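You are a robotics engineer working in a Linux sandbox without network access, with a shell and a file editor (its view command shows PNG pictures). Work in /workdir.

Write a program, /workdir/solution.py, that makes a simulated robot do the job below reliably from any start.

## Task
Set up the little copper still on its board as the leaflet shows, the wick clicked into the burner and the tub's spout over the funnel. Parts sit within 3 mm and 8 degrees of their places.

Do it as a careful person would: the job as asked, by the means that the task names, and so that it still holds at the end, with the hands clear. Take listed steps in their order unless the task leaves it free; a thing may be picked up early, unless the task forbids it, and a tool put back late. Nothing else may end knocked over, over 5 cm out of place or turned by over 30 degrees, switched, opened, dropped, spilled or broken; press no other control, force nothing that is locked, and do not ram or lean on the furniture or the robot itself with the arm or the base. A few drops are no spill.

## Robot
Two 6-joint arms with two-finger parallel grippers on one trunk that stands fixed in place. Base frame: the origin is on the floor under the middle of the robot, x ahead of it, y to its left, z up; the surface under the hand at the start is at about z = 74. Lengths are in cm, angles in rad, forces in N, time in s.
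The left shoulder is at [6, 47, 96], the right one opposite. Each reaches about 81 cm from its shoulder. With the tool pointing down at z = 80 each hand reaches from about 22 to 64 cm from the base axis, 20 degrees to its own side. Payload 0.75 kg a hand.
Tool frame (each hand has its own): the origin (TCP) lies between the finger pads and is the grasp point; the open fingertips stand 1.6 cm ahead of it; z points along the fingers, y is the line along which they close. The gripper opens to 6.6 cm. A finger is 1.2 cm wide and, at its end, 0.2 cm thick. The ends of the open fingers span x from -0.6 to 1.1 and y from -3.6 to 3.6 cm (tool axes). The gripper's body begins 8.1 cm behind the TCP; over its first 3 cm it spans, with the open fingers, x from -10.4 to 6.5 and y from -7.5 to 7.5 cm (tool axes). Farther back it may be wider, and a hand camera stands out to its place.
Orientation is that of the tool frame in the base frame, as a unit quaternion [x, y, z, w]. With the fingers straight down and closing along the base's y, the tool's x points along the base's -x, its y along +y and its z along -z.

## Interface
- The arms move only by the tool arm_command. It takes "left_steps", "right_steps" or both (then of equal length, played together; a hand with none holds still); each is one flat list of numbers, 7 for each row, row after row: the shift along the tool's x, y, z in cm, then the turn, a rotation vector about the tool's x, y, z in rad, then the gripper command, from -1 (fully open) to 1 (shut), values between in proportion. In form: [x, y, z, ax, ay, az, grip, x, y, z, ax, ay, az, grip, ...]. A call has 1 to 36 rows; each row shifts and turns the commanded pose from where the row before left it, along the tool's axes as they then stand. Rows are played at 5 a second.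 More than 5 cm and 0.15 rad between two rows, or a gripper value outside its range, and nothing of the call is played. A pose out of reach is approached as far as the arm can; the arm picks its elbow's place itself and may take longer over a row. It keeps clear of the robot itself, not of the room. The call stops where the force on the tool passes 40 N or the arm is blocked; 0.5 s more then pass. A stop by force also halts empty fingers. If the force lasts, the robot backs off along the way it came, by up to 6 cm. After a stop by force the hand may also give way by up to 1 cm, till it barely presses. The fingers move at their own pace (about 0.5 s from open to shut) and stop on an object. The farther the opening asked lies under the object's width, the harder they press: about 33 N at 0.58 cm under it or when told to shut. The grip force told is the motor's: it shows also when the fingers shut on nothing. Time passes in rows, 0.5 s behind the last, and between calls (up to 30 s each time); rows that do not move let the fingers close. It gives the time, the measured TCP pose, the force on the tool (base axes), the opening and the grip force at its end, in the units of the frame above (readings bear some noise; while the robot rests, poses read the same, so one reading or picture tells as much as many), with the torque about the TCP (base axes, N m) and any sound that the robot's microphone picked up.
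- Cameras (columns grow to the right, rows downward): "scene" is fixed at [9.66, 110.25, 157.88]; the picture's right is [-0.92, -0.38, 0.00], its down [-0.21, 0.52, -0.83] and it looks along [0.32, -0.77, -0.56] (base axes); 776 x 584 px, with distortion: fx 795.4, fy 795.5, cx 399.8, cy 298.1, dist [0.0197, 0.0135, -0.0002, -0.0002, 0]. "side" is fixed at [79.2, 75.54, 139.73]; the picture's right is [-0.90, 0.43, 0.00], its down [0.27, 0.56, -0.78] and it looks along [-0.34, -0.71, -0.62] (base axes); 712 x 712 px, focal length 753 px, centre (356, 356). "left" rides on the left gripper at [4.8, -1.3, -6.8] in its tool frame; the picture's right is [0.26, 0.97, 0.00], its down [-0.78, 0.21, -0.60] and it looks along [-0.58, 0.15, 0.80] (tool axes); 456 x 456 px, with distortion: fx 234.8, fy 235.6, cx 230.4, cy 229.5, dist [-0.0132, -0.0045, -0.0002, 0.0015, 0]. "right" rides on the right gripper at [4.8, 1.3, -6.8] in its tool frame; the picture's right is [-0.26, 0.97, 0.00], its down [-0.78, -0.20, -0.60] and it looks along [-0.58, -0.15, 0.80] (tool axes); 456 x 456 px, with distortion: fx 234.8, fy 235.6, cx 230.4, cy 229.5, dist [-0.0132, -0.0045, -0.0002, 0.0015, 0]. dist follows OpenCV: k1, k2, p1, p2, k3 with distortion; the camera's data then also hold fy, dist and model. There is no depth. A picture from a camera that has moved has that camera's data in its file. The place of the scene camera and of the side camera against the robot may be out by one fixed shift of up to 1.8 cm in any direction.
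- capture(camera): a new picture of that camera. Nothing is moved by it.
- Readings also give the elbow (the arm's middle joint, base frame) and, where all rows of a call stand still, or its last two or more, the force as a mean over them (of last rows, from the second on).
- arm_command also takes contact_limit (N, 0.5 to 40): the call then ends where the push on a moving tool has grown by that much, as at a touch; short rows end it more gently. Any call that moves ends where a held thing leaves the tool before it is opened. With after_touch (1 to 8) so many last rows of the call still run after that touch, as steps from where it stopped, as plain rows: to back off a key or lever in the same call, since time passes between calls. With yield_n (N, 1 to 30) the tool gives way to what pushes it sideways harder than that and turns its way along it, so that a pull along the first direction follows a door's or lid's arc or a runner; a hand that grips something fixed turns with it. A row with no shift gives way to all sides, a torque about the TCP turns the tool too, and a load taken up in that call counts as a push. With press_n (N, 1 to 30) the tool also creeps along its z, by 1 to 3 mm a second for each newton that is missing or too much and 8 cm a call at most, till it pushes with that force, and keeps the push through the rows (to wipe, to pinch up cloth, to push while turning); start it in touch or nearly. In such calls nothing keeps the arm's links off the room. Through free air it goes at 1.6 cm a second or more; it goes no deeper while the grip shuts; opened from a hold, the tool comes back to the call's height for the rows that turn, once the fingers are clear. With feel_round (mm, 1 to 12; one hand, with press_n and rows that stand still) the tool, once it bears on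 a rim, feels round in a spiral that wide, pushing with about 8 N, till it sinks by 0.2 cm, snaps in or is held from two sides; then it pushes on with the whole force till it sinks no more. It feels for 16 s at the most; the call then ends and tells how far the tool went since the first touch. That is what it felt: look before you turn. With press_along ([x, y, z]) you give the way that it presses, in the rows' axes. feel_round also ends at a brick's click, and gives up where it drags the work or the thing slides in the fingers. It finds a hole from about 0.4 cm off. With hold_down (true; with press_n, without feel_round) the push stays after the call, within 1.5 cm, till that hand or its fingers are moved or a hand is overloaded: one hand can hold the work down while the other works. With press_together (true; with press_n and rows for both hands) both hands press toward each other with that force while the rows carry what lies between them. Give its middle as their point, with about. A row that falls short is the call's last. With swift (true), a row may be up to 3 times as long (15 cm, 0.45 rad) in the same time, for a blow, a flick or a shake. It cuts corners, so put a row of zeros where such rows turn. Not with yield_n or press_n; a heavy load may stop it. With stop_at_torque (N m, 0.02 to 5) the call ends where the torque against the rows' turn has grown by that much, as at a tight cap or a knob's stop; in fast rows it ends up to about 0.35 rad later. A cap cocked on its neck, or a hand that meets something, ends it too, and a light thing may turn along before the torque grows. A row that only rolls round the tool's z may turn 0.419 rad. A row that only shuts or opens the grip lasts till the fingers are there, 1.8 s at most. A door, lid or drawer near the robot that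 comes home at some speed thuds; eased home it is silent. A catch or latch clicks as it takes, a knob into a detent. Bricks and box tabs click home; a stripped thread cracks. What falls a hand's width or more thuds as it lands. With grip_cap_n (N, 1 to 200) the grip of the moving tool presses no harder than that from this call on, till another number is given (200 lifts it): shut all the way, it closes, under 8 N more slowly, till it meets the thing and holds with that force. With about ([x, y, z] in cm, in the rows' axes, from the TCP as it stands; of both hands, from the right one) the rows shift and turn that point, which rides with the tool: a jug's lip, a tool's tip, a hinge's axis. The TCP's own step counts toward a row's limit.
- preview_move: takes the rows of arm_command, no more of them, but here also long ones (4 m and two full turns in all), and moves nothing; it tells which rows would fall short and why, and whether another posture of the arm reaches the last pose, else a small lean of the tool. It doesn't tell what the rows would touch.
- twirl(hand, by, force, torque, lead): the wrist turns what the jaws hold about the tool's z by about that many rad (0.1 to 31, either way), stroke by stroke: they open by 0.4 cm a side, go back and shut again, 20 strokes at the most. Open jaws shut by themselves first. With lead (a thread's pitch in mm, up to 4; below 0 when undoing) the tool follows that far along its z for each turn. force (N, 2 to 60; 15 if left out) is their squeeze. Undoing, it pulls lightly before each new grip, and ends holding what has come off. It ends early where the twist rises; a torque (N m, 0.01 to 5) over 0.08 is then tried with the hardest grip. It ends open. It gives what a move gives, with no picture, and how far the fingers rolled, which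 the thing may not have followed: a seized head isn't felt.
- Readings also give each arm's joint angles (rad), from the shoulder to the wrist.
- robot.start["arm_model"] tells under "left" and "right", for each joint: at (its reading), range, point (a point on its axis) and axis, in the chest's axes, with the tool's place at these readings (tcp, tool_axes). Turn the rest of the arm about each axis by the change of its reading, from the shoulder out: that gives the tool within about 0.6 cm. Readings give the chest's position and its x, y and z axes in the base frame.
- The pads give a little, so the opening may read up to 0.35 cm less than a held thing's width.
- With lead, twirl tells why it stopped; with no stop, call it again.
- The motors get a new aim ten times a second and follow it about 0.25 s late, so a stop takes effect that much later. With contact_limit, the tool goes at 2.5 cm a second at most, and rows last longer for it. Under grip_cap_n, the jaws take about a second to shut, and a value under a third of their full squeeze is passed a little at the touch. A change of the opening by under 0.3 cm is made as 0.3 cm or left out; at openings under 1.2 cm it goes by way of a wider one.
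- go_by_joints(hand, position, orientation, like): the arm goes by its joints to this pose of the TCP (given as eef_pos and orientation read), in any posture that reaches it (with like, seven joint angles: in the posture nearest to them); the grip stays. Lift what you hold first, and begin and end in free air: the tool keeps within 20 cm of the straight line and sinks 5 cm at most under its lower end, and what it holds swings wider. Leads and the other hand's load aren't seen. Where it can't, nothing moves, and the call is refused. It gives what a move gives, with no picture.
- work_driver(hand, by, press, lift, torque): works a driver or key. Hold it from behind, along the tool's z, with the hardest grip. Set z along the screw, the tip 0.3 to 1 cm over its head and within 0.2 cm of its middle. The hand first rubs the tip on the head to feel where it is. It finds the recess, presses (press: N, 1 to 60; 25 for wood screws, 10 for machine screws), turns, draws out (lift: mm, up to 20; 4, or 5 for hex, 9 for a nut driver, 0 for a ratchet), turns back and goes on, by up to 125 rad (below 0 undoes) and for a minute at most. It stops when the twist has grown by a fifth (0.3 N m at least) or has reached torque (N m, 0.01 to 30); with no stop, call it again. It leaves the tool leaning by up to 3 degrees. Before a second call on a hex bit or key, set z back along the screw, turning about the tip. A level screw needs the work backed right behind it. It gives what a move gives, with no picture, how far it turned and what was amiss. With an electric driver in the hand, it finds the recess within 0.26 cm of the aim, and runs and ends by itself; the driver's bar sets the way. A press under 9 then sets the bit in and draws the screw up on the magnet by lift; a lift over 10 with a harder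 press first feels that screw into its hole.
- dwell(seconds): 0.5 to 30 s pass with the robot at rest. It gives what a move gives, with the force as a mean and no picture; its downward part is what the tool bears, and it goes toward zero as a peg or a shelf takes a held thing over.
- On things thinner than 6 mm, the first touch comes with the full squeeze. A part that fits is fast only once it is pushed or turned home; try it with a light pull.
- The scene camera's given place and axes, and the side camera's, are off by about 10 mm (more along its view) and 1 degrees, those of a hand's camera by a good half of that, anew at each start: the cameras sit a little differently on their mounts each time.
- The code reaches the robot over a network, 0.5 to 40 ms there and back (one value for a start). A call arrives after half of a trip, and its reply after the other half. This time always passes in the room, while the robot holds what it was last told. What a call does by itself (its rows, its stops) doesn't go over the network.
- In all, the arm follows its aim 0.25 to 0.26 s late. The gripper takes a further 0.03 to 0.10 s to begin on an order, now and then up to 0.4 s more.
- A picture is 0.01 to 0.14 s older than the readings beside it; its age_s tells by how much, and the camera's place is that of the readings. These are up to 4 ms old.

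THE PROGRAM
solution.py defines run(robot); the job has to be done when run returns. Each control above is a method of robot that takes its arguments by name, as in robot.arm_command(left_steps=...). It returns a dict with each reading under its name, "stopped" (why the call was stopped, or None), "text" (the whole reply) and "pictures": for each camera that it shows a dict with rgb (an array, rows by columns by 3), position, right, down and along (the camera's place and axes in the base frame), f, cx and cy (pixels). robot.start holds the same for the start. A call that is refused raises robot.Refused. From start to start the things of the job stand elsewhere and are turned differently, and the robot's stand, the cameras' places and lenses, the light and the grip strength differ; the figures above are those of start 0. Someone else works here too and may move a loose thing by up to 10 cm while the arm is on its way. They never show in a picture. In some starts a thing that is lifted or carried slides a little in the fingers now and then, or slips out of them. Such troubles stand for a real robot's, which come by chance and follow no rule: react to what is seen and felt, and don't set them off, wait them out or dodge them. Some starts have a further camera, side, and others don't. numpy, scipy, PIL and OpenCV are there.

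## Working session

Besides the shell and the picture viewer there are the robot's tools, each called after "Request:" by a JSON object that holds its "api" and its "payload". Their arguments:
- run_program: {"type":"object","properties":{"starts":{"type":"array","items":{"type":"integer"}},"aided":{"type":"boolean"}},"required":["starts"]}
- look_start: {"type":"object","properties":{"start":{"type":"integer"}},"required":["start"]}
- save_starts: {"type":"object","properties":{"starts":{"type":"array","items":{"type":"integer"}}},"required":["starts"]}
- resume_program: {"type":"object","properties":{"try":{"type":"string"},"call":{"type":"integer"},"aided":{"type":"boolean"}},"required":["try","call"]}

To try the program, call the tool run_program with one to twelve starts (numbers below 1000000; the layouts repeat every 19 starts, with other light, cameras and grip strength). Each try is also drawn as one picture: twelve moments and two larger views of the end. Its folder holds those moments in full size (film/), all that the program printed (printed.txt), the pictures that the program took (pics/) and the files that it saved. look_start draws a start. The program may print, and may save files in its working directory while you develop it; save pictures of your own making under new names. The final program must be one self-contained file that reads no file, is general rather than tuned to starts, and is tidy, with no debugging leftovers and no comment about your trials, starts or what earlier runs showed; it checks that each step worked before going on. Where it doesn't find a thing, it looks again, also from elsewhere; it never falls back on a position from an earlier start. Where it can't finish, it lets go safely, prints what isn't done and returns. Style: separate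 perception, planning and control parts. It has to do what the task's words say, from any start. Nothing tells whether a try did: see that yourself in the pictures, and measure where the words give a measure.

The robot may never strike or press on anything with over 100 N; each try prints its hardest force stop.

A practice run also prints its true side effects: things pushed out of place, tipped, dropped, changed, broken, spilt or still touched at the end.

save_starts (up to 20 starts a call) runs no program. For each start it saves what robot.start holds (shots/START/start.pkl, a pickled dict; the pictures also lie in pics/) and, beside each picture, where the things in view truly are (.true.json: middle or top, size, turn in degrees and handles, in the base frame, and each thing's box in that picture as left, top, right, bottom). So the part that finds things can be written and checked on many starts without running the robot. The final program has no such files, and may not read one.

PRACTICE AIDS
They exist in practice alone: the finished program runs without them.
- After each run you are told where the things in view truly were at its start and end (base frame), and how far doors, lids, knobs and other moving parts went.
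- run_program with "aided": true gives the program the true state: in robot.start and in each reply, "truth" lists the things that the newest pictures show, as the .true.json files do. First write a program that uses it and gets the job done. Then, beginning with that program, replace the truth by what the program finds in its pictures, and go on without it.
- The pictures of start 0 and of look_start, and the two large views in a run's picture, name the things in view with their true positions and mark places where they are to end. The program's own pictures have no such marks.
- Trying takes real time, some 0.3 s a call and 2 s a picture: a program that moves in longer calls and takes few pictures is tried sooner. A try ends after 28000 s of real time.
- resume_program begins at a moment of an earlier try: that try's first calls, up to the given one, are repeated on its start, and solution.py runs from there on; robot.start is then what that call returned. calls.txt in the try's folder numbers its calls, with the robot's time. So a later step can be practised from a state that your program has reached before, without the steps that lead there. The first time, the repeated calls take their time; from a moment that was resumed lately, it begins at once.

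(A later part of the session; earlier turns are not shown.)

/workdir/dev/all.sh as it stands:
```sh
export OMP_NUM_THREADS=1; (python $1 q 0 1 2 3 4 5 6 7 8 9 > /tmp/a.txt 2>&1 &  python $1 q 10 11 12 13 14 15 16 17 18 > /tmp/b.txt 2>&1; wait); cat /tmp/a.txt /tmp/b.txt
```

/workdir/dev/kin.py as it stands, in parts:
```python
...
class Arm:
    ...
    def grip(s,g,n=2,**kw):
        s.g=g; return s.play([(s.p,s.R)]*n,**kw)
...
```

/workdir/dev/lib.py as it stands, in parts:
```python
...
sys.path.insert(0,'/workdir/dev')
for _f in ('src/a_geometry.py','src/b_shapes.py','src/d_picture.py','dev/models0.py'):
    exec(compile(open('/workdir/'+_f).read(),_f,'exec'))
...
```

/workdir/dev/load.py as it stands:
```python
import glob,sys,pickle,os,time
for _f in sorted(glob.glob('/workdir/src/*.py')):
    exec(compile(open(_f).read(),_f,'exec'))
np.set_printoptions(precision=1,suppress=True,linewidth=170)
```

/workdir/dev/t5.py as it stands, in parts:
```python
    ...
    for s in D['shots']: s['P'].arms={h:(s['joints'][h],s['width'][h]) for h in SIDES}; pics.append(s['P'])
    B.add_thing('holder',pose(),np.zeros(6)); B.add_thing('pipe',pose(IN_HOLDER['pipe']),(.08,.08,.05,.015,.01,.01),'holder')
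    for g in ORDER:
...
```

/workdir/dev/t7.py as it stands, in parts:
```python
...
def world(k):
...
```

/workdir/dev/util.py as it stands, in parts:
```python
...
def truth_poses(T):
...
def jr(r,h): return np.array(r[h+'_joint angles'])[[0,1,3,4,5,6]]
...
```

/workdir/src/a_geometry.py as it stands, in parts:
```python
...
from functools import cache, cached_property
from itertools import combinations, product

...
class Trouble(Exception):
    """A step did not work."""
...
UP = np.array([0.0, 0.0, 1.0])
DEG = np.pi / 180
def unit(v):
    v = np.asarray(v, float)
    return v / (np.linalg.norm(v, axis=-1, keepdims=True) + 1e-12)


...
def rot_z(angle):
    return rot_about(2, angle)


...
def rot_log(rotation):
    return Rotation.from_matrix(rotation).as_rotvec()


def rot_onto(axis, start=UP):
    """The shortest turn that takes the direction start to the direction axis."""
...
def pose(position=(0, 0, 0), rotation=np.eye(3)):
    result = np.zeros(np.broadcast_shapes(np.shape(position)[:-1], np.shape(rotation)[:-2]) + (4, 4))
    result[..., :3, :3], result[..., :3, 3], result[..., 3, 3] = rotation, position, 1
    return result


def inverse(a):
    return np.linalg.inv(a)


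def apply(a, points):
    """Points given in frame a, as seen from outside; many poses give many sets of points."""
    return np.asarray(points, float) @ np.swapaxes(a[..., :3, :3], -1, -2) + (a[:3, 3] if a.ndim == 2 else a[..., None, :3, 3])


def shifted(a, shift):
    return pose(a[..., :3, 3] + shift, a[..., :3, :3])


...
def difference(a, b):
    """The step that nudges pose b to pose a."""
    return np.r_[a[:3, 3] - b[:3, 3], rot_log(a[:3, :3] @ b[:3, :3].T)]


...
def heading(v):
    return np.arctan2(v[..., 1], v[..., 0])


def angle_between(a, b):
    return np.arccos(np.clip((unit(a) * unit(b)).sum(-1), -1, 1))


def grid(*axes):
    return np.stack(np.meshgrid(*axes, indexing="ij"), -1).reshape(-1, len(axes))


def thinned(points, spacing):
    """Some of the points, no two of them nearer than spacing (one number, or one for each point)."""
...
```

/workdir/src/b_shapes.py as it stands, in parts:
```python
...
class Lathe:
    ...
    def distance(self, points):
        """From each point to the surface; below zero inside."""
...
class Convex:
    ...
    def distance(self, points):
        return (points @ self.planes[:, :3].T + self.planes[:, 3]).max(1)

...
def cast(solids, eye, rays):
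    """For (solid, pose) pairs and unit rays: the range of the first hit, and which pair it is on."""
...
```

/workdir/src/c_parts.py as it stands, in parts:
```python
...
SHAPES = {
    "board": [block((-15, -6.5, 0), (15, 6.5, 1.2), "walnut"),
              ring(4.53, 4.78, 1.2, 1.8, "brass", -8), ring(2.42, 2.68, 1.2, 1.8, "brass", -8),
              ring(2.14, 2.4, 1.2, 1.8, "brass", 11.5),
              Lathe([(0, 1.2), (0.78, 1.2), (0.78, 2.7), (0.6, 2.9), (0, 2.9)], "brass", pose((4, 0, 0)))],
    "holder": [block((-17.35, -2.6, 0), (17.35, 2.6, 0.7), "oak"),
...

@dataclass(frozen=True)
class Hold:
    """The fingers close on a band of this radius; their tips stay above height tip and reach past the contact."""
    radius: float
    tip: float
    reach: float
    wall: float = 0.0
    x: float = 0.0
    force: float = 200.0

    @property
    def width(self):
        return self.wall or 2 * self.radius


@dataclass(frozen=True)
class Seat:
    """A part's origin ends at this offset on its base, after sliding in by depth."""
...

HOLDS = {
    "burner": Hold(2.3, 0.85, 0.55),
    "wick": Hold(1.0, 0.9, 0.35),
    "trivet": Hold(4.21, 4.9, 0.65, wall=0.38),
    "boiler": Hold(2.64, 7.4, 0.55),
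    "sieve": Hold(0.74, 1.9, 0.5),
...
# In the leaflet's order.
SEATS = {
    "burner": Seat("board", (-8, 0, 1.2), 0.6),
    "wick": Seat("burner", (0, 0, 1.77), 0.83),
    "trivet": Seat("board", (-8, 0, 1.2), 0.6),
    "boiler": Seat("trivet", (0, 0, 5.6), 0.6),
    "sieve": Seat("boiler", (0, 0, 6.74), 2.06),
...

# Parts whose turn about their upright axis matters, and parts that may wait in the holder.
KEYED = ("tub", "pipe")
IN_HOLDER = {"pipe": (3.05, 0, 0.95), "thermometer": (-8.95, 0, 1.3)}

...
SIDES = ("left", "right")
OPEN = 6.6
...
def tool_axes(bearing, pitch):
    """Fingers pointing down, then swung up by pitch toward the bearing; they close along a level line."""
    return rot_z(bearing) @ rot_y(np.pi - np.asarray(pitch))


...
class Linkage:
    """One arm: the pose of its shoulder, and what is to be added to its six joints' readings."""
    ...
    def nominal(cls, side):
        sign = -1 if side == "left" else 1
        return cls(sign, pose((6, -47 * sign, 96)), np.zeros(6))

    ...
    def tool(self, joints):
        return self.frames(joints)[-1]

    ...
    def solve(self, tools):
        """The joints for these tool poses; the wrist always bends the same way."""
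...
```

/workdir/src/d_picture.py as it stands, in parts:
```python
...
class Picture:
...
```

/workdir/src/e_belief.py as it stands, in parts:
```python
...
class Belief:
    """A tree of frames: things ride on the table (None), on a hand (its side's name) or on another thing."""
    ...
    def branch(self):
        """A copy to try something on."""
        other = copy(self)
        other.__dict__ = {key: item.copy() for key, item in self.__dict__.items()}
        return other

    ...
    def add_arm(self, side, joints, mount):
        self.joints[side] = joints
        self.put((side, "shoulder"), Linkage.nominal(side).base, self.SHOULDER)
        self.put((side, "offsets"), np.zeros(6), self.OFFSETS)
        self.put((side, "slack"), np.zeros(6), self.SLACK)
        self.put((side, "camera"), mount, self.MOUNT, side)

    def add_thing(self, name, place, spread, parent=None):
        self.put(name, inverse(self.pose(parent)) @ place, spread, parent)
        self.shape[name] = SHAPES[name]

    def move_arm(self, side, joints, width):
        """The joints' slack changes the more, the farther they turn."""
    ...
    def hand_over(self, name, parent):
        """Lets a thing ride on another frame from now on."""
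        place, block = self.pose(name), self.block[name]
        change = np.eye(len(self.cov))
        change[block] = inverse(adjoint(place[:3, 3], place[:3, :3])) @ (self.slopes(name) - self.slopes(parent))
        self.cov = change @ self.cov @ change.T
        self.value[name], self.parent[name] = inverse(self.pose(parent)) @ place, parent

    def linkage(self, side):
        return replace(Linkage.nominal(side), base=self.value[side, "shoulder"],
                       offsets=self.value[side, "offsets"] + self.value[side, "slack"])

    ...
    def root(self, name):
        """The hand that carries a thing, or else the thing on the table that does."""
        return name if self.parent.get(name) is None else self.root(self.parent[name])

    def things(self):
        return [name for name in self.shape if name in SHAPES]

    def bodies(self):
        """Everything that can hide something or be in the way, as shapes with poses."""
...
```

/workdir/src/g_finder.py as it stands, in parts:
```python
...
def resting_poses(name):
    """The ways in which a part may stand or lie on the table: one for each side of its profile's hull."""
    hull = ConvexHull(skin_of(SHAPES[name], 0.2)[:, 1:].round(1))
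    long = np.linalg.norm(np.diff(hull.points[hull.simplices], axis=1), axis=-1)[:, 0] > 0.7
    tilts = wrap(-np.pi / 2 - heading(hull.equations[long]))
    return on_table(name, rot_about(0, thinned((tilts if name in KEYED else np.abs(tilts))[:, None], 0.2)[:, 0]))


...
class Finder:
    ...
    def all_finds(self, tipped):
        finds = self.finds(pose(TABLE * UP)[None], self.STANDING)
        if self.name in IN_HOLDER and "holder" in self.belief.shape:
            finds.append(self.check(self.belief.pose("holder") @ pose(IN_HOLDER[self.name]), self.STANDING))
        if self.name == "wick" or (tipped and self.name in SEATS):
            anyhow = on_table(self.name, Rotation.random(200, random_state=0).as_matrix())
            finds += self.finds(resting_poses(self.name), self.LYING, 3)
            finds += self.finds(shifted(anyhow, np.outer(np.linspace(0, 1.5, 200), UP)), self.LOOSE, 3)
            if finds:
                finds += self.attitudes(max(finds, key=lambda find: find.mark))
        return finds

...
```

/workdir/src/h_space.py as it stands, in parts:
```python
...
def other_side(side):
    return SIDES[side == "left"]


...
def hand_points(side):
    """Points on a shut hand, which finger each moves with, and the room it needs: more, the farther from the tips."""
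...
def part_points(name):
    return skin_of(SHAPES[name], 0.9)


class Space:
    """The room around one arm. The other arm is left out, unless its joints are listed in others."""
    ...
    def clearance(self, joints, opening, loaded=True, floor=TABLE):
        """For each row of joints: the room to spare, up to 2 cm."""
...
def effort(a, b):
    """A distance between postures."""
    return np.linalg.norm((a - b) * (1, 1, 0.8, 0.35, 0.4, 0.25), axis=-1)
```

View /workdir/start0/pics/000_side.png

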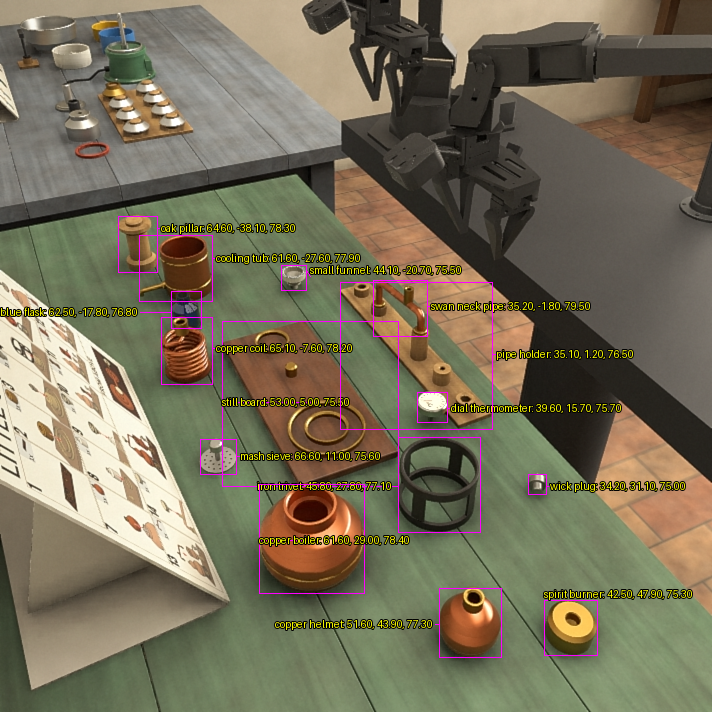

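View /workdir/runs/016_start19/film.png

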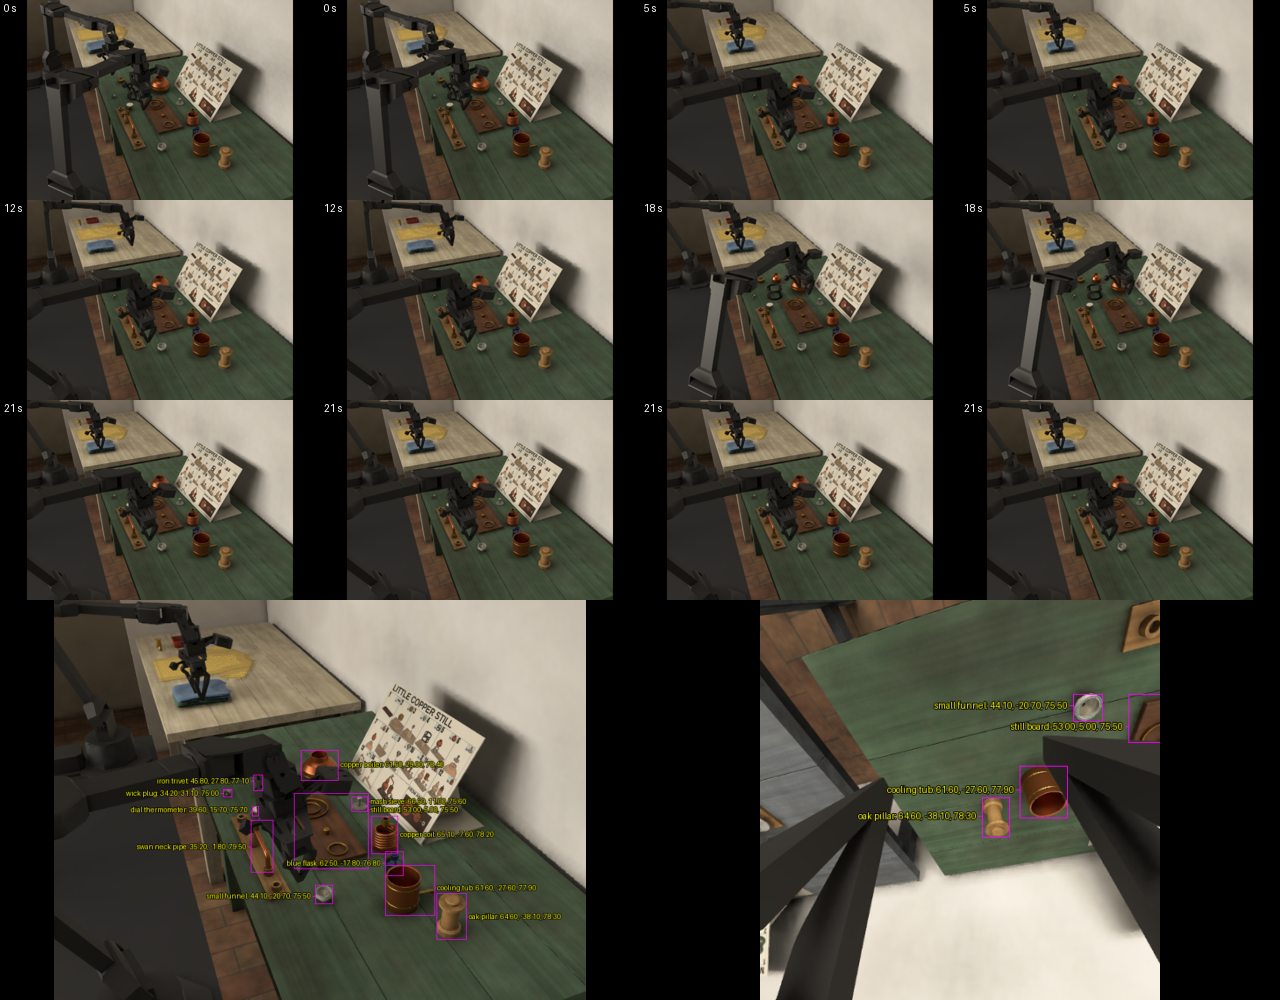

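```bash
cd /workdir && bash dev/all.sh dev/t7.py; cat > /tmp/l.py <<'E'
exec(open('/workdir/dev/t7.py').read().split("if __name__")[0])
for k in range(19):
    B,T=world(k)
    print(k,' '.join('%s %d,%d'%(n[:3],*T[n][:2,3])+('/%d'%(heading(T[n][:3,2 if n=='wick' else 0])/DEG) if n in('board','pipe','wick','tub') else '') for n in ['board']+list(SEATS) if n in T))
E
python /tmp/l.py
```

```text
0  bur l10:2.2 wic XX(l>) tri l20:0.5 boi l20:1.7 sie XX(>lr) hel l20:0.8 fla r28:1.3 fun r20:0.6 pil r36:0.9 tub r36:5.1 coi r44:1.7 pip l28:0.4 the l36:1.4 4
1  bur l10:2.2 wic XX(>) tri l10:0.6 boi l20:1.7 sie l20:0.3 hel l20:0.8 fla r20:1.2 fun r10:0.9 pil r20:0.6 tub r20:1.2 coi r28:0.8 pip l28:0.2 the XX(>lr) 3
2  bur l20:1.5 wic XX(l>) tri l10:0.6 boi l20:1.8 sie l20:1.1 hel l10:0.9 fla r20:1.0 fun r10:0.6 pil r28:0.4 tub r28:1.0 coi r36:1.6 pip l20:0.3 the XX(>lr) 3
3  bur l36:3.9 wic XX(>) tri l28:1.3 boi l36:2.7 sie l36:1.8 hel l36:1.6 fla r44:5.1 fun r52:6.3 pil r44:3.9 tub r36:2.8 coi r44:1.5 pip XX(lr>lr) the l36:2.0 3
4  bur l20:2.2 wic XX(>) tri l10:0.7 boi l20:1.8 sie l20:1.3 hel l20:0.7 fla r20:0.7 fun r36:2.2 pil r28:0.6 tub r28:1.9 coi r36:1.6 pip l36:1.4 the l36:1.3 2
5  bur l10:1.9 wic XX(>) tri l10:0.9 boi l20:1.8 sie l20:0.3 hel l20:0.6 fla r20:1.0 fun r10:0.5 pil r20:0.8 tub r20:1.7 coi r36:0.5 pip l28:1.1 the l36:1.4 2
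6  bur l36:4.0 wic XX(l>) tri l36:1.9 boi l36:2.6 sie l36:2.0 hel l44:2.0 fla r44:3.7 fun r44:2.8 pil r36:1.6 tub r28:1.5 coi l36:0.6 pip r36:6.4 the l44:2.0 3
7  bur l20:2.4 wic XX(l>) tri l10:0.9 boi l20:1.9 sie l28:0.4 hel l20:0.9 fla r10:0.8 fun r10:0.6 pil r20:0.9 tub r20:0.8 coi r28:1.3 pip l28:2.7 the l36:0.9 2
8  bur l20:2.9 wic XX(l>) tri l10:0.7 boi l20:1.7 sie l10:1.0 hel l20:0.6 fla r20:0.2 fun r10:0.8 pil r20:0.6 tub r28:0.7 coi r28:0.9 pip l20:0.2 the l20:0.9 4
9  bur l20:2.7 wic XX(l>) tri l20:0.7 boi l20:1.8 sie l20:0.9 hel l20:0.6 fla r10:0.5 fun r10:0.7 pil r28:0.3 tub r20:1.2 coi r20:1.1 pip l36:1.2 the l36:1.4 3
10  bur l10:2.2 wic XX(l>) tri l10:0.6 boi l20:1.7 sie l20:1.2 hel l20:0.6 fla r20:0.9 fun r20:0.1 pil r36:1.7 tub r36:3.1 coi r44:1.8 pip l20:0.3 the l20:0.6 4
11  bur l10:2.1 wic XX(l>) tri l10:0.6 boi l20:1.9 sie l20:0.3 hel XX(>l) fla r28:1.0 fun r20:1.2 pil r44:2.0 tub XX(r>lr) coi l28:0.3 pip l20:0.6 the l20:1.0 3
12  bur l36:3.4 wic XX(>) tri l28:1.5 boi l36:2.9 sie l36:1.2 hel l36:1.0 fla XX(r>l) fun XX(r>l) pil r52:4.8 tub XX(r>lr) coi l44:2.1 pip l36:4.1 the l36:2.1 3
13  bur l20:2.4 wic XX(l>) tri l20:0.5 boi l20:1.7 sie l20:0.2 hel l20:0.6 fla r20:0.7 fun r10:0.7 pil r28:0.5 tub r36:2.5 coi r44:2.2 pip l20:0.6 the l52:6.3 2
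14  bur l10:2.2 wic XX(l>) tri l10:0.7 boi l20:1.8 sie l20:1.3 hel l20:0.7 fla r20:0.3 fun r36:2.5 pil r36:1.0 tub r36:1.3 coi r44:2.1 pip l20:0.3 the l20:0.8 3
15  bur l10:2.2 wic XX(l>) tri l10:0.5 boi l20:1.8 sie l10:1.0 hel l20:0.6 fla r28:1.3 fun l36:3.0 pil r44:3.0 tub XX(r>lr) coi r52:3.8 pip l10:0.6 the l20:1.3 3
16  bur l36:5.1 wic XX(>) tri l36:3.1 boi l44:3.4 sie l44:2.5 hel l52:3.1 fla XX(r>l) fun l52:5.8 pil XX(r>l) tub XX(r>l) coi XX(r>l) pip XX(lr>l) the l52:3.6 2
17  bur l20:2.8 wic XX(>) tri l10:0.7 boi l20:1.7 sie l20:1.3 hel l20:0.8 fla r20:1.0 fun r20:1.3 pil r36:0.6 tub r36:3.5 coi r44:1.9 pip l20:0.3 the l20:0.8 3
18  bur l20:2.6 wic XX(>) tri l10:0.9 boi l20:1.8 sie l10:0.9 hel l20:0.6 fla r28:0.4 fun r28:0.7 pil r44:2.5 tub XX(r>lr) coi r52:3.0 pip l20:0.4 the l20:0.6 3
0 boa 53,5/-90 bur 42,47 wic 34,32/-126 tri 45,27 boi 61,29 sie 66,11 hel 51,43 fla 62,-17 fun 44,-20 pil 64,-38 tub 59,-27/-1 coi 65,-7 pip 35,-1/-88 the 39,15
1 boa 46,0/-80 bur 40,40 wic 38,33/-22 tri 38,24 boi 52,25 sie 62,31 hel 51,38 fla 33,-38 fun 40,-34 pil 42,-24 tub 52,-26/17 coi 51,-40 pip 31,-9/-89 the 60,0
2 boa 47,4/-89 bur 53,25 wic 58,18/-135 tri 41,28 boi 63,39 sie 39,54 hel 44,41 fla 34,-27 fun 37,-17 pil 58,-27 tub 58,-16/-168 coi 39,-40 pip 30,-4/-90 the 59,0
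3 boa 46,2/87 bur 34,42 wic 64,4/-179 tri 37,28 boi 55,28 sie 38,51 hel 58,45 fla 40,-20 fun 49,-18 pil 49,-27 tub 36,-47/119 coi 64,-25 pip 30,0/-87 the 62,13
4 boa 52,3/-97 bur 43,51 wic 31,29/142 tri 43,29 boi 59,41 sie 34,45 hel 54,53 fla 49,-37 fun 36,14 pil 55,-33 tub 31,-25/-58 coi 44,-19 pip 28,0/-90 the 53,31
5 boa 50,0/-92 bur 50,41 wic 38,-6/-142 tri 33,30 boi 51,25 sie 65,48 hel 63,39 fla 30,-24 fun 43,-19 pil 41,-33 tub 52,-26/32 coi 62,-10 pip 31,-6/-91 the 36,12
6 boa 45,1/98 bur 33,54 wic 51,52/-142 tri 38,35 boi 57,25 sie 34,45 hel 68,47 fla 64,-16 fun 33,-24 pil 41,-22 tub 55,-29/75 coi 64,13 pip 30,-3/-92 the 46,23
7 boa 50,0/-95 bur 38,46 wic 37,28/-87 tri 34,36 boi 53,36 sie 68,30 hel 51,49 fla 37,-27 fun 37,-20 pil 30,-21 tub 50,-28/-179 coi 32,-39 pip 32,0/-98 the 60,20
8 boa 44,2/-89 bur 29,44 wic 30,20/-45 tri 36,30 boi 52,27 sie 41,56 hel 54,40 fla 60,-25 fun 41,-31 pil 41,-23 tub 57,-5/-87 coi 48,-40 pip 33,0/-89 the 45,46
9 boa 46,-3/-96 bur 31,48 wic 29,23/74 tri 50,50 boi 55,26 sie 44,39 hel 62,43 fla 50,-39 fun 36,-24 pil 59,-14 tub 59,-32/-11 coi 28,-40 pip 28,-6/-91 the 29,9
10 boa 48,8/-90 bur 41,49 wic 36,14/43 tri 42,33 boi 58,35 sie 33,52 hel 58,48 fla 36,-23 fun 51,-12 pil 33,-31 tub 61,-19/-28 coi 62,-5 pip 29,-4/-86 the 28,7
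11 boa 48,11/-92 bur 40,64 wic 36,31/-79 tri 44,51 boi 48,36 sie 62,37 hel 62,14 fla 36,-16 fun 35,-31 pil 61,-24 tub 52,-10/9 coi 40,-8 pip 29,9/-96 the 29,23
12 boa 49,6/102 bur 46,51 wic 26,0/119 tri 34,37 boi 49,33 sie 60,52 hel 72,41 fla 47,-19 fun 38,-28 pil 49,-36 tub 70,-24/146 coi 33,-17 pip 29,7/-89 the 29,19
13 boa 49,5/-93 bur 35,39 wic 35,30/85 tri 45,31 boi 58,29 sie 60,38 hel 68,45 fla 39,-21 fun 47,-36 pil 62,-33 tub 56,-18/-5 coi 36,-33 pip 33,7/-91 the 66,12
14 boa 48,10/-90 bur 40,46 wic 59,18/-179 tri 35,33 boi 54,40 sie 30,45 hel 52,57 fla 63,-32 fun 37,9 pil 49,-13 tub 65,-16/-119 coi 33,-21 pip 30,2/-88 the 34,21
15 boa 46,16/-91 bur 38,56 wic 58,23/63 tri 44,44 boi 57,46 sie 34,36 hel 54,57 fla 40,-19 fun 62,5 pil 47,-36 tub 52,-13/90 coi 49,-23 pip 29,10/-97 the 30,48
16 boa 56,9/116 bur 49,48 wic 67,32/-25 tri 35,35 boi 56,35 sie 41,54 hel 58,55 fla 45,-20 fun 47,-12 pil 54,-35 tub 64,-18/111 coi 43,-30 pip 37,3/-83 the 38,14
17 boa 48,9/-91 bur 29,46 wic 62,10/-118 tri 35,34 boi 53,35 sie 61,23 hel 52,55 fla 28,-18 fun 34,-38 pil 59,-12 tub 60,-33/124 coi 45,-26 pip 30,6/-92 the 36,23
18 boa 50,10/-89 bur 32,52 wic 32,44/-167 tri 30,33 boi 54,38 sie 41,59 hel 66,53 fla 38,0 fun 42,-11 pil 39,-26 tub 58,-19/71 coi 49,-42 pip 30,4/-86 the 37,14
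```

```bash
cd /workdir && python - <<'E'
import json,glob
f=glob.glob('shots/0/**/*side.true.json',recursive=True)[0]
j=json.load(open(f))
print(type(j), (j.keys() if isinstance(j,dict) else ''))
for t in (j if isinstance(j,list) else j['things']): print(json.dumps(t)[:330])
E
ls -la --time-style=full-iso runs/016_start*/survey.pkl | cut -c30-; cat runs/016_start19/calls.txt | head -12; cat dev/sheet.py; df -h /workdir | tail -1; du -sh runs
```

```text
<class 'dict'> dict_keys(['time_s', 'things'])
{"name": "still board", "centre": [53.0, 5.0, 75.5], "size": [30.0, 13.0, 3.0], "yaw": -90.0, "tilt": 0, "foot_top_z": [74.0, 77.0], "box": [222, 321, 398, 486]}
{"name": "spirit burner", "centre": [42.5, 47.9, 75.3], "size": [4.6, 4.6, 2.6], "yaw": 29.0, "tilt": 0, "foot_top_z": [74.0, 76.6], "box": [544, 600, 597, 655]}
{"name": "iron trivet", "centre": [45.8, 27.8, 77.1], "size": [8.8, 8.8, 6.2], "yaw": -105.0, "tilt": 0, "foot_top_z": [74.0, 80.2], "box": [398, 437, 480, 532]}
{"name": "copper boiler", "centre": [61.6, 29.0, 78.4], "size": [10.8, 10.8, 8.8], "yaw": -88.0, "tilt": 0, "foot_top_z": [74.0, 82.8], "box": [259, 484, 364, 593]}
{"name": "mash sieve", "centre": [66.6, 11.0, 75.6], "size": [4.4, 4.4, 3.2], "yaw": -98.0, "tilt": 0, "foot_top_z": [74.0, 77.2], "box": [200, 439, 236, 474]}
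{"name": "copper helmet", "centre": [51.6, 43.9, 77.3], "size": [5.8, 5.8, 6.6], "yaw": -105.0, "tilt": 0, "foot_top_z": [74.0, 80.6], "box": [439, 588, 501, 657]}
{"name": "oak pillar", "centre": [64.6, -38.1, 78.3], "size": [5.2, 5.2, 8.5], "yaw": 83.0, "tilt": 0, "foot_top_z": [74.0, 82.5], "box": [118, 216, 157, 272]}
{"name": "cooling tub", "centre": [61.6, -27.6, 77.9], "size": [11.4, 7.2, 7.8], "yaw": -1.0, "tilt": 0, "foot_top_z": [74.0, 81.8], "box": [139, 235, 212, 301]}
{"name": "copper coil", "centre": [65.1, -7.6, 78.2], "size": [6.4, 6.4, 8.4], "yaw": 12.0, "tilt": 0, "foot_top_z": [74.0, 82.4], "box": [161, 317, 212, 384]}
{"name": "swan neck pipe", "centre": [35.2, -1.8, 79.5], "size": [13.9, 1.9, 9.1], "yaw": -88.0, "tilt": 0, "foot_top_z": [75.0, 84.1], "box": [373, 280, 427, 336]}
{"name": "dial thermometer", "centre": [39.6, 15.7, 75.7], "size": [3.8, 3.8, 3.4], "yaw": 118.0, "tilt": 0, "foot_top_z": [74.0, 77.4], "box": [417, 392, 447, 422]}
{"name": "blue flask", "centre": [62.5, -17.8, 76.8], "size": [4.0, 4.0, 5.6], "yaw": 169.0, "tilt": 0, "foot_top_z": [74.0, 79.6], "box": [171, 291, 201, 328]}
{"name": "small funnel", "centre": [44.1, -20.7, 75.5], "size": [3.8, 3.8, 3.1], "yaw": 142.0, "tilt": 0, "foot_top_z": [74.0, 77.1], "box": [281, 265, 306, 290]}
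{"name": "wick plug", "centre": [34.2, 31.1, 75.0], "size": [2.0, 2.0, 2.6], "yaw": 54.0, "tilt": 90, "foot_top_z": [74.0, 76.0], "box": [528, 474, 546, 494]}
{"name": "pipe holder", "centre": [35.1, 1.2, 76.5], "size": [34.7, 5.2, 5.1], "yaw": -88.0, "tilt": 0, "foot_top_z": [74.0, 79.1], "box": [340, 282, 492, 429]}
0324 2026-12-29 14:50:02.527924855 +0000 runs/016_start19/survey.pkl
1026 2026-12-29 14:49:45.832337560 +0000 runs/016_start20/survey.pkl
0465 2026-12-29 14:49:44.195805542 +0000 runs/016_start21/survey.pkl
0336 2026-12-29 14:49:22.991804767 +0000 runs/016_start22/survey.pkl
0446 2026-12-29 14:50:02.515806212 +0000 runs/016_start23/survey.pkl
0470 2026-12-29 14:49:24.679804829 +0000 runs/016_start24/survey.pkl
0322 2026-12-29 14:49:45.651805596 +0000 runs/016_start25/survey.pkl
0328 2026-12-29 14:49:45.787805601 +0000 runs/016_start26/survey.pkl
0466 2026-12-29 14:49:24.587804826 +0000 runs/016_start27/survey.pkl
0580 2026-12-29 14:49:25.135804846 +0000 runs/016_start28/survey.pkl
1 0.8 s go_by_joints
2 2.7 s arm_command
3 3.5 s go_by_joints
4 5.3 s arm_command
5 6.4 s arm_command
6 6.4 s capture
7 8.4 s arm_command
8 8.4 s capture
9 9.8 s arm_command
10 9.8 s capture
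11 11.7 s arm_command
12 11.7 s capture
import cv2,numpy as np,pickle,sys
def sheet(ims,out,n=5):
    ims=list(ims)
    while len(ims)%n: ims.append(np.zeros_like(ims[0]))
    cv2.imwrite(out,np.vstack([np.hstack(ims[i:i+n]) for i in range(0,len(ims),n)]))
if __name__=='__main__':
    S=pickle.load(open(sys.argv[1],'rb')); names=sys.argv[2].split(',')
    ims=[]
    for i,s in enumerate(S):
        if any(n in s['tag'][0] for n in names):
            im=s['pic']['rgb'][::-1,::-1,::-1][88:368,88:368]
            im=cv2.resize(im,(390,390),interpolation=cv2.INTER_CUBIC)
            cv2.putText(im,f"{i} {s['tag'][1]}",(5,20),0,.6,(255,255,255),1); ims.append(im)
    sheet(ims,'/workdir/v/a.png')
/dev/vda        252G  2.4G   79G   3% /
643M	runs
```

```bash
cd /workdir && python - <<'E'
import re
p='src/c_parts.py'; s=open(p).read()
a=s.index('@dataclass(frozen=True)\nclass Seat'); b=s.index('HOLDS = {')
s=s[:a]+'''@dataclass(frozen=True, eq=False)
class Seat:
    """A part ends at this pose on its base (None is the table), after sliding in by depth.

    It is let go at the height early over that pose.
    """
    base: str | None
    place: np.ndarray
    depth: float = 0.0
    early: float = 0.0


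'''+s[b:]
a=s.index('SEATS = {'); b=s.index('# Parts whose turn')
body=s[a:b]
body=re.sub(r'Seat\("(\w+)", (\([^)]*\)),',r'Seat("\1", pose(\2),',body).replace('0.83),','0.83, early=0.35),')
s=s[:a]+body+s[b:]
s=s.replace('IN_HOLDER = {"pipe": (3.05, 0, 0.95), "thermometer": (-8.95, 0, 1.3)}','IN_HOLDER = {"pipe": pose((3.05, 0, 0.95)), "thermometer": pose((-8.95, 0, 1.3))}')
open(p,'w').write(s)
p='src/g_finder.py'; s=open(p).read()
s=s.replace('@ pose(IN_HOLDER[self.name])','@ IN_HOLDER[self.name]')
open(p,'w').write(s)
E
sed -i "s/pose(IN_HOLDER\['pipe'\])/IN_HOLDER['pipe']/" dev/t5.py
cat > src/i_plans.py <<'E'

# =====================================================================================
# Planning: how to hold a part, where to set it down on the way, and from where to look
# =====================================================================================

HOVER = 2.5
PITCHES = np.multiply.outer([1, -1], [0.1, 10, 20, 28, 36, 44, 52, 60, 75, 90, 105, 120, 140, 160]).ravel() * DEG
TURNS = np.arange(0, 360, 10) * DEG
FAIR_COST = 6.5


def upright(place):
    return place[2, 2] > 0.97


def approach_opening(name):
    hold = HOLDS[name]
    return min(OPEN, hold.width + (1.4 if hold.wall else 2.0))


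def release_opening(name):
    return min(OPEN, HOLDS[name].width + 1.2)


def seat_pose(belief, seat):
    """Where a seat is now; the pipe's lies between its two sockets."""
    place = belief.pose(seat.base) @ seat.place
    if seat is not SEATS["pipe"]:
        return place
    short, long = apply(belief.pose("helmet"), (0, 0, 2.51)), apply(belief.pose("coil"), (0, 0, 7.21))
    return pose((short + long) / 2, rot_z(heading(long - short)))


def seat_error(belief, name, seat):
    """The shift and the turn that would bring a part onto a seat; a round part may be turned anyhow about its axis."""
    place, goal = belief.pose(name), seat_pose(belief, seat)
    if name in KEYED:
        return difference(goal, place)
    return np.r_[goal[:3, 3] - place[:3, 3], rot_log(rot_onto(goal[:3, 2], place[:3, 2]))]


def foreseen(belief, name):
    """The belief as it will be when this part's turn has come."""
    belief = belief.branch()
    for earlier, seat in takewhile(lambda item: item[0] != name, SEATS.items()):
        belief.add_thing(earlier, seat_pose(belief, seat), np.zeros(6))
    return belief


def grip_pose(name, pitch, wall, bearing):
    """The tool's pose in a part's frame; wall tells on which side a part is taken that is held by its wall."""
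    hold, axes = HOLDS[name], tool_axes(bearing, pitch)
    height = hold.tip + hold.reach * np.abs(np.cos(pitch)) + 0.5 * np.abs(np.sin(pitch))
    contact = (hold.x, 0, 0) + np.multiply.outer(height, UP) + np.expand_dims(wall * hold.radius, -1) * axes[..., 1]
    return pose(contact - axes @ (0.19, 0, 1.6 - hold.reach), axes)


@dataclass
class Column:
    """A hand's upright way down to a tool pose; rise is how far above that it starts."""
    side: str
    tool: np.ndarray
    rise: float

    def postures(self, belief):
        """From the top to the bottom."""
        return belief.linkage(self.side).solve(shifted(self.tool, np.outer([1, 0.5, 0], self.rise * UP)))


class Site:
    """A pose of a part, and how well hands get at it there; depth is how far it sits in its base."""

    def __init__(self, belief, name, place, depth=0.0):
        self.name, self.place, self.belief = name, place, belief.branch()
        self.belief.add_thing(name, place, np.zeros(6))
        self.opening = release_opening(name) if depth else approach_opening(name)
        self.rise = max(CRUISE - apply(place, part_points(name))[:, 2].min(), depth + HOVER + 1)

    def rate(self, side, tools):
        """What each tool pose costs, and its joints."""
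        space = Space(self.belief, side, skip=[self.name])
        levels = [space.linkage.solve(shifted(tools, height * UP)) for height in (0, self.rise / 2, self.rise)]
        room = np.min([space.linkage.room(joints) for joints in levels], axis=0)
        steady = np.abs(levels[0] - levels[2]).max(1) < 1.3
        spare = np.where((room > 0.03) & steady & (tools[:, 2, 2] < -0.3) & (np.abs(tools[:, 2, 1]) < 0.35), 1.0, -1.0)
        for joints in levels:
            free = spare > 0
            if free.any():
                spare[free] = np.minimum(spare[free], space.clearance(joints[free], self.opening))
        lean = np.arctan2(-tools[:, 2, 0], -tools[:, 2, 2])
        cost = (6 * np.maximum(0.45 - spare, 0) + 12 * np.maximum(0.28 - room, 0) + 8 * np.abs(tools[:, 2, 1])
                + 0.15 * (levels[0][:, 3] ** 2 + levels[0][:, 5] ** 2) + ((lean - 0.4) / 0.6) ** 2)
        return np.where(spare > 0, cost, np.inf), levels[0]

    @cached_property
    def grips(self):
        """Tool poses by pitch, wall and bearing; then their costs and their joints, for each hand."""
        tools = self.place @ part_grips(self.name)
        costs, joints = zip(*[self.rate(side, tools.reshape(-1, 4, 4)) for side in SIDES])
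        layout = (2, *tools.shape[:3])
        return tools, np.reshape(costs, layout) + grip_misfits(self.name), np.reshape(joints, (*layout, 6))

    def best_side(self):
        return SIDES[self.grips[1].reshape(2, -1).min(1).argmin()]


@cache
def part_grips(name):
    walls = (-1, 1) if HOLDS[name].wall else (0,)
    return grip_pose(name, *grid(PITCHES, walls, TURNS).T).reshape(len(PITCHES), len(walls), len(TURNS), 4, 4)


@cache
def grip_misfits(name):
    """No cost for a grip in which the hand keeps clear of the part itself, else an endless one."""
    points, signs, pads = hand_points("left")
    points = apply(part_grips(name).reshape(-1, 4, 4), points + np.outer(signs, (0, HOLDS[name].width / 2 + 0.3, 0)))
    near = np.linalg.norm(points, axis=-1) < 13
    gaps = np.full(near.shape, np.inf)
    gaps[near] = np.min([solid.distance(apply(inverse(solid.place), points[near])) for solid in SHAPES[name]], axis=0)
    return np.where((gaps > pads).all(1), 0, np.inf).reshape(part_grips(name).shape[:3])


def best_transfer(start, goal):
    """The cost and the column of the cheapest grip that suits both sites; a round part may turn on the way."""
    (tools, first, joints), (_, second, later) = start.grips, goal.grips
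    costs = first[..., None] + second[..., None, :] + 0.4 * effort(joints[..., None, :], later[..., None, :, :])
    if start.name in KEYED:
        costs = np.where(np.eye(len(TURNS), dtype=bool), costs, np.inf)
    side, *grip, _ = np.unravel_index(costs.argmin(), costs.shape)
    return costs.min(), Column(SIDES[side], tools[tuple(grip)], start.rise)


def plan_drop(belief, name, seat):
    """The column down which a held part goes onto a seat, as it lies in the hand now."""
    side, place = belief.parent[name], shifted(seat_pose(belief, seat), seat.early * UP)
    site = Site(belief, name, place, seat.depth)
    tools = place @ pose(rotation=rot_z(TURNS[:1] if name in KEYED else TURNS)) @ inverse(belief.value[name])
    costs, joints = site.rate(side, tools)
    costs += 0.4 * effort(joints, belief.joints[side])
    if np.isinf(costs.min()):
        raise Trouble(f"the {name} cannot be set down there as it is held")
    return Column(side, tools[costs.argmin()], site.rise)


def free_spots(beliefs, name, sides, count):
    """Bare places on the table, those first that lie handy for these arms."""
    taken = np.vstack([apply(belief.pose(other), part_points(other))[:, :2] for belief in beliefs
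                       for other in belief.things() if other != name and belief.root(other) is not None
                       and belief.root(other) not in SIDES])
    spots = grid(np.arange(28.0, 66, 2), np.arange(-46.0, 56, 2))
    gap = cKDTree(taken).query(spots)[0] - np.linalg.norm(part_points(name)[:, :2], axis=1).max()
    cost = 0.7 * np.maximum(7 - gap, 0) + 0.02 * np.linalg.norm(spots - beliefs[0].pose(name)[:2, 3], axis=1)
    for side in sides:
        cost += np.maximum(np.abs(np.linalg.norm(spots - Linkage.nominal(side).base[:2, 3], axis=1) - 42) - 7, 0) / 4
    return thinned(spots[np.argsort(cost)][gap[np.argsort(cost)] > 1], 5)[:count]


def stopovers(beliefs, name, sides):
    """Seats on which a part can wait for a better grip."""
    rests = [rest for rest in resting_poses(name) if upright(rest) != (name == "wick") and rest[2, 2] > -0.5]
    if not upright(beliefs[0].pose(name)):
        rests = [rest for rest in resting_poses(name) if rest[2, 2] > -0.5]
    for spot in free_spots(beliefs, name, sides, 8):
        for rest in rests:
            for turn in TURNS[:1] if upright(rest) and name not in KEYED else TURNS[::4]:
                yield Seat(None, pose((*spot, 0), rot_z(turn)) @ rest)


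def plan_move(belief, name):
    """The column at which to take a part, and its next seat: its own, or a stopover. None if it can wait."""
    then = foreseen(belief, name)
    seat, due = SEATS[name], belief.parent.get(preceding(name), True) and is_seated(belief, preceding(name))
    goal = Site(then, name, shifted(seat_pose(then, seat), seat.early * UP), seat.depth)
    cost, column = best_transfer(Site(then, name, belief.pose(name)), goal)
E
echo
```

```text
(no output)
```

```bash
cd /workdir && python - <<'E'
p='src/i_plans.py'; s=open(p).read()
s=s[:s.index('def free_spots')]+'''def free_spots(beliefs, name, sides, count):
    """Bare places on the table, those first that lie handy for these arms."""
    taken = np.vstack([apply(belief.pose(other), part_points(other))[:, :2] for belief in beliefs
                       for other in belief.things() if other != name and belief.root(other) not in SIDES])
    spots = grid(np.arange(28.0, 66, 2), np.arange(-46.0, 56, 2))
    gap = cKDTree(taken).query(spots)[0] - np.linalg.norm(part_points(name)[:, :2], axis=1).max()
    spots, gap = spots[gap > 1], gap[gap > 1]
    cost = 0.7 * np.maximum(7 - gap, 0) + 0.02 * np.linalg.norm(spots - beliefs[0].pose(name)[:2, 3], axis=1)
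    for side in sides:
        cost += np.maximum(np.abs(np.linalg.norm(spots - Linkage.nominal(side).base[:2, 3], axis=1) - 42) - 7, 0) / 4
    return thinned(spots[np.argsort(cost)], 5)[:count]


def stopovers(beliefs, name, sides, standing):
    """Seats on the table on which a part can wait, standing or lying."""
    rest = pose(TABLE * UP) if standing else min(resting_poses(name), key=lambda rest: abs(rest[2, 2]))
    turns = TURNS[:1] if standing and name not in KEYED else TURNS[::4]
    return [Seat(None, pose((*spot, 0), rot_z(turn)) @ rest) for spot in free_spots(beliefs, name, sides, 8) for turn in turns]


def final_site(belief, name):
    seat = SEATS[name]
    return Site(belief, name, shifted(seat_pose(belief, seat), seat.early * UP), seat.depth)


@dataclass
class Move:
    """A part is taken at the foot of a column, and brought to a seat."""
    name: str
    column: Column
    seat: Seat


def plan_stopover(belief, then, name, to_beat):
    """A move to a place from which the part gets to its own seat more easily, once things stand as in then."""
    start, goal, move = Site(belief, name, belief.pose(name)), final_site(then, name), None
    if np.isinf(start.least_cost):
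        return None
    for seat in stopovers([belief, then], name, {start.best_side, goal.best_side}, upright(start.place)):
        stop = Site(belief, name, seat.place)
        first, column = best_transfer(start, stop)
        if first + 1 < to_beat:
            cost = 1 + max(first, best_transfer(stop if then is belief else Site(then, name, seat.place), goal)[0])
            if cost < to_beat:
                to_beat, move = cost, Move(name, column, seat)
        if to_beat < FAIR_COST - 1:
            break
    return move


def plan_move(belief, name):
    """The next move of the part whose turn it is."""
    cost, column = best_transfer(Site(belief, name, belief.pose(name)), final_site(belief, name))
    move = plan_stopover(belief, belief, name, cost) if cost > FAIR_COST else None
    if move is None and np.isinf(cost):
        raise Trouble(f"no hand can bring the {name} to its place")
    return move or Move(name, column, SEATS[name])


def plan_clearing(belief, names):
    """A move for one of these later parts, if the growing still would wall it in."""
    for name in names:
        place, then = belief.pose(name), foreseen(belief, name)
        if name != "pipe" and np.linalg.norm(place[:2, 3] - belief.pose("board")[:2, 3]) < 30:
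            later = Site(then, name, place).least_cost
            if later > 3.5 and later > Site(belief, name, place).least_cost + 1.5:
                move = plan_stopover(belief, then, name, later + 2)
                if move:
                    return move
    return None


def plan_view(belief, side, target, subjects, busy=(), across=None, distance=20.0):
    """Joints at which the hand's camera has a free, slanting view of a point, best at a right angle to across.

    busy lists the postures of the other arm that must stay free; in the last one it may hide the point.
    """
    dice, linkage, mount = np.random.default_rng(0), belief.linkage(side), belief.value[side, "camera"][:3, 3]
    bearing, pitch, aside, stretch = dice.uniform((-np.pi, -0.1, 0.15, 0.8), (np.pi, 0.9, 0.55, 1.7), (6000, 4)).T
    axes = tool_axes(bearing, pitch)
    sights = np.einsum("nij,nj->ni", axes, unit(np.c_[-np.sin(aside), np.full(6000, -mount[1] / 9), np.cos(aside)]))
    eyes = target - distance * stretch[:, None] * sights
    joints = linkage.solve(pose(eyes - axes @ mount, axes))
    room = linkage.room(joints)
    costs = (6 * (stretch - 0.9) ** 2 + ((np.arcsin(-sights[:, 2]) - 0.55) / 0.3) ** 2 + 8 * np.maximum(0.3 - room, 0)
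             + 0.15 * (joints[:, 3] ** 2 + joints[:, 5] ** 2) + 0.5 * effort(joints, belief.joints[side]))
    if across is not None:
        costs += 4 * np.cos(heading(sights) - heading(across)) ** 2
    costs[(room < 0.06) | (eyes[:, 2] < CRUISE + 3)] = np.inf
    space, seen = Space(belief, side, busy), belief.branch()
    if len(busy):
        seen.joints[other_side(side)] = busy[-1]
    solids = [(solid, place @ solid.place) for name, (shape, place) in seen.bodies().items()
              if name not in subjects and name[0] != side for solid in shape]
    points = target + grid(*[(-1.5, 0, 1.5)] * 2, (0, 1))
    best, chosen = np.inf, None
    for batch in np.argsort(costs)[:min(480, np.isfinite(costs).sum()) // 24 * 24].reshape(-1, 24):
        if costs[batch[0]] > best:
            break
        for index in batch[space.clearance(joints[batch], OPEN, floor=CRUISE - 1.5) > 0.8]:
            if costs[index] < best:
                offsets = points - eyes[index]
                hidden = cast(solids, eyes[index], unit(offsets))[0] < np.linalg.norm(offsets, axis=1) - 2.5
                best, chosen = min((best, chosen), (costs[index] + 10 * hidden.mean(), index), key=lambda pair: pair[0])
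    return None if chosen is None else joints[chosen]
'''
s=s.replace('''    def best_side(self):
        return''','''    @property
    def least_cost(self):
        return self.grips[1].min()

    @property
    def best_side(self):
        return''')
open(p,'w').write(s)
p='src/a_geometry.py'; s=open(p).read()
s=s.replace('combinations, product','combinations, product, takewhile')
open(p,'w').write(s)
E
cat > dev/t7.py <<'E'
exec(open('/workdir/dev/util.py').read())
import json
def world(k):
    st=pickle.load(open(f'/workdir/shots/{k}/start.pkl','rb')); T={}
    for f in glob.glob(f'/workdir/shots/{k}/**/*.true.json',recursive=True):
        j=json.load(open(f)); T.update(truth_poses(j if isinstance(j,list) else j['things']))
    B=Belief()
    for h in SIDES:
        q=Linkage.nominal(h).solve(pose((30,-38*Linkage.nominal(h).sign,103),tool_axes(0,.1)))
        B.add_arm(h,q,inverse(Linkage.nominal(h).tool(jr(st,h)))@Picture(h,st['pictures'][h]).told); B.move_arm(h,q,6.6)
    for n,p in T.items(): B.add_thing(n,p,np.zeros(6))
    return B,T
if __name__=='__main__':
  for k in map(int,sys.argv[2:]):
    B,T=world(k); t0=time.time(); line=''; todo=[n for n in SEATS]
    while todo:
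        n=todo[0]
        try: m=plan_clearing(B,todo[1:]) or plan_move(B,n)
        except Trouble as e:
            line+=' %s XX'%n[:3]; B.add_thing(n,seat_pose(B,SEATS[n]),np.zeros(6)); todo.pop(0); continue
        n=m.name; h=m.column.side; g=seat_pose(B,m.seat); B.joints[h]=m.column.postures(B)[-1]; B.hand_over(n,h)
        try: c=plan_drop(B,n,m.seat)
        except Trouble: line+=' DROPFAIL'; c=m.column
        line+=' %s %s%d'%(n[:3],h[0],round(angle_between(-c.tool[:3,2],UP)/DEG))
        if m.seat is SEATS[n]:
            todo.pop(0); P=c.postures(B); B.joints[h]=P[0]; tg=g[:3,3]+m.seat.depth*UP; o=other_side(h)
            q=plan_view(B,o,tg,[n,m.seat.base],P,c.tool[:3,2]-c.tool[:3,0])
            if q is None: line+='(-)'
            else:
                d=tg-(B.linkage(o).tool(q)@B.value[o,'camera'])[:3,3]
                line+='(%d)'%(np.linalg.norm(d))
        else: line+='->%d,%d'%tuple(g[:2,3])
        B.add_thing(n,g,np.zeros(6))
    print(k,line,round(time.time()-t0),flush=True)
E
time bash dev/all.sh dev/t7.py
```

```text
0  sie l44->58,54 bur l10(24) wic l0->40,40 wic l60(21) tri l20(29) boi l20(24) sie l20(24) hel l20(26) fla r28(27) fun r20(24) pil r36(30) tub r44(26) coi r44(22) pip l28(22) the l36(21) 16
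1  the r44->38,-10 bur l10(27) wic l0->42,46 wic l60(24) tri l20(29) boi l20(27) sie l20(24) hel l20(24) fla r20(27) fun r10(25) pil r20(30) tub r20(26) coi r28(26) pip l28(20) the l36(22) 17
2  the l44->54,52 bur l20(24) wic l0->30,24 wic l60(30) tri l20(29) boi l20(24) sie l20(23) hel l10(24) fla r20(27) fun r10(23) pil r28(27) tub r28(25) coi r36(22) pip l20(22) the l20(23) 11
3  bur l36(25) wic XX tri l28(25) boi l36(22) sie l36(24) hel l36(22) fla r44(22) fun r52(22) pil r44(26) tub r36(28) coi r44(21) pip r20->36,-28 pip r28(23) the l36(24) 8
4  bur l20(29) wic l0->34,26 wic l60(25) tri l20(22) boi l20(24) sie l20(24) hel l20(24) fla r20(27) fun r36(28) pil r28(27) tub r28(28) coi r36(22) pip l36(21) the l36(23) 12
5  bur l10(27) wic r0->38,-8 wic r0->38,0 wic l60(27) tri l10(22) boi l20(24) sie l20(21) hel l20(26) fla r20(28) fun r10(26) pil r20(30) tub r28(26) coi r36(23) pip l36(22) the l36(24) 20
6  bur l36(25) wic l15->28,20 wic l52(26) tri l36(25) boi l36(22) sie l36(24) hel l44(24) fla r44(21) fun r44(20) pil r36(24) tub r28(25) coi l36(22) pip r36(22) the l44(23) 16
7  bur l20(27) wic l60(22) tri l20(30) boi l20(24) sie l28(22) hel l20(26) fla r10(27) fun r10(23) pil r20(30) tub r20(26) coi r28(24) pip l36(22) the l36(22) 9
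8  bur l20(28) wic l44(22) tri l10(30) boi l20(27) sie l10(22) hel l20(26) fla r20(28) fun r10(24) pil r20(29) tub r28(27) coi r28(22) pip l20(24) the l20(20) 10
9  bur l20(24) wic l60(22) tri l20(31) boi l20(24) sie l20(24) hel l20(26) fla r10(27) fun r10(23) pil r28(27) tub r20(26) coi r20(24) pip l36(22) the l36(22) 11
10  bur l10(28) wic l60(22) tri l20(29) boi l20(24) sie l20(24) hel l20(24) fla r20(29) fun r20(24) pil r36(27) tub r44(27) coi r44(20) pip l20(22) the l20(24) 15
11  hel l28->58,48 bur l10(24) wic l60(29) tri l20(27) boi l20(24) sie l20(21) hel l20(26) fla r28(28) fun r20(27) pil r44(26) tub r10->28,-20 tub r44(23) coi l28(22) pip l20(21) the l20(24) 12
12  bur l36(25) wic XX tri l28(27) boi l36(22) sie l36(22) hel l36(22) fla r20->38,-10 fla l28(27) fun r10->38,-10 fun l28(28) pil r52(21) tub r36->50,-24 tub r44(22) coi l44(23) pip l36(25) the l36(22) 16
13  the l36->50,46 bur l20(27) wic l15->42,52 wic l60(20) tri l20(30) boi l20(24) sie l20(21) hel l20(26) fla r20(29) fun r10(24) pil r28(30) tub r36(26) coi r44(21) pip l20(22) the l28(22) 13
14  bur l10(24) wic l15->36,54 wic l60(22) tri l10(29) boi l20(24) sie l20(24) hel l20(24) fla r20(31) fun r36(25) pil r36(27) tub r36(24) coi r44(22) pip l20(22) the l20(25) 16
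15  bur l10(25) wic l0->42,36 wic l60(25) tri l10(31) boi l20(24) sie l10(24) hel l20(25) fla r28(30) fun l36(26) pil r44(29) tub r20->28,-20 tub r44(28) coi r52(23) pip l20(21) the l20(25) 10
16  bur l36(25) wic XX tri l44(27) boi l44(23) sie l44(24) hel l52(22) fla r10->28,-2 fla l20(24) fun l52(24) pil r20->28,-2 pil l20(25) tub r28->28,-22 tub l44(24) coi r20->28,-2 coi l28(21) pip l20->40,38 pip l44(23) the l52(25) 11
17  bur l20(29) wic XX tri l10(29) boi l20(24) sie l20(24) hel l20(24) fla r20(27) fun r20(25) pil r36(27) tub r44(21) coi r44(22) pip l20(22) the l20(24) 9
18  bur l20(29) wic l0->40,30 wic l60(24) tri l20(29) boi l20(24) sie l10(24) hel l20(24) fla r28(27) fun r28(27) pil r44(27) tub r20->46,-20 tub r44(22) coi r52(21) pip l20(22) the l20(25) 15
real	2m9.012s
user	4m1.378s
sys	0m1.739s
```

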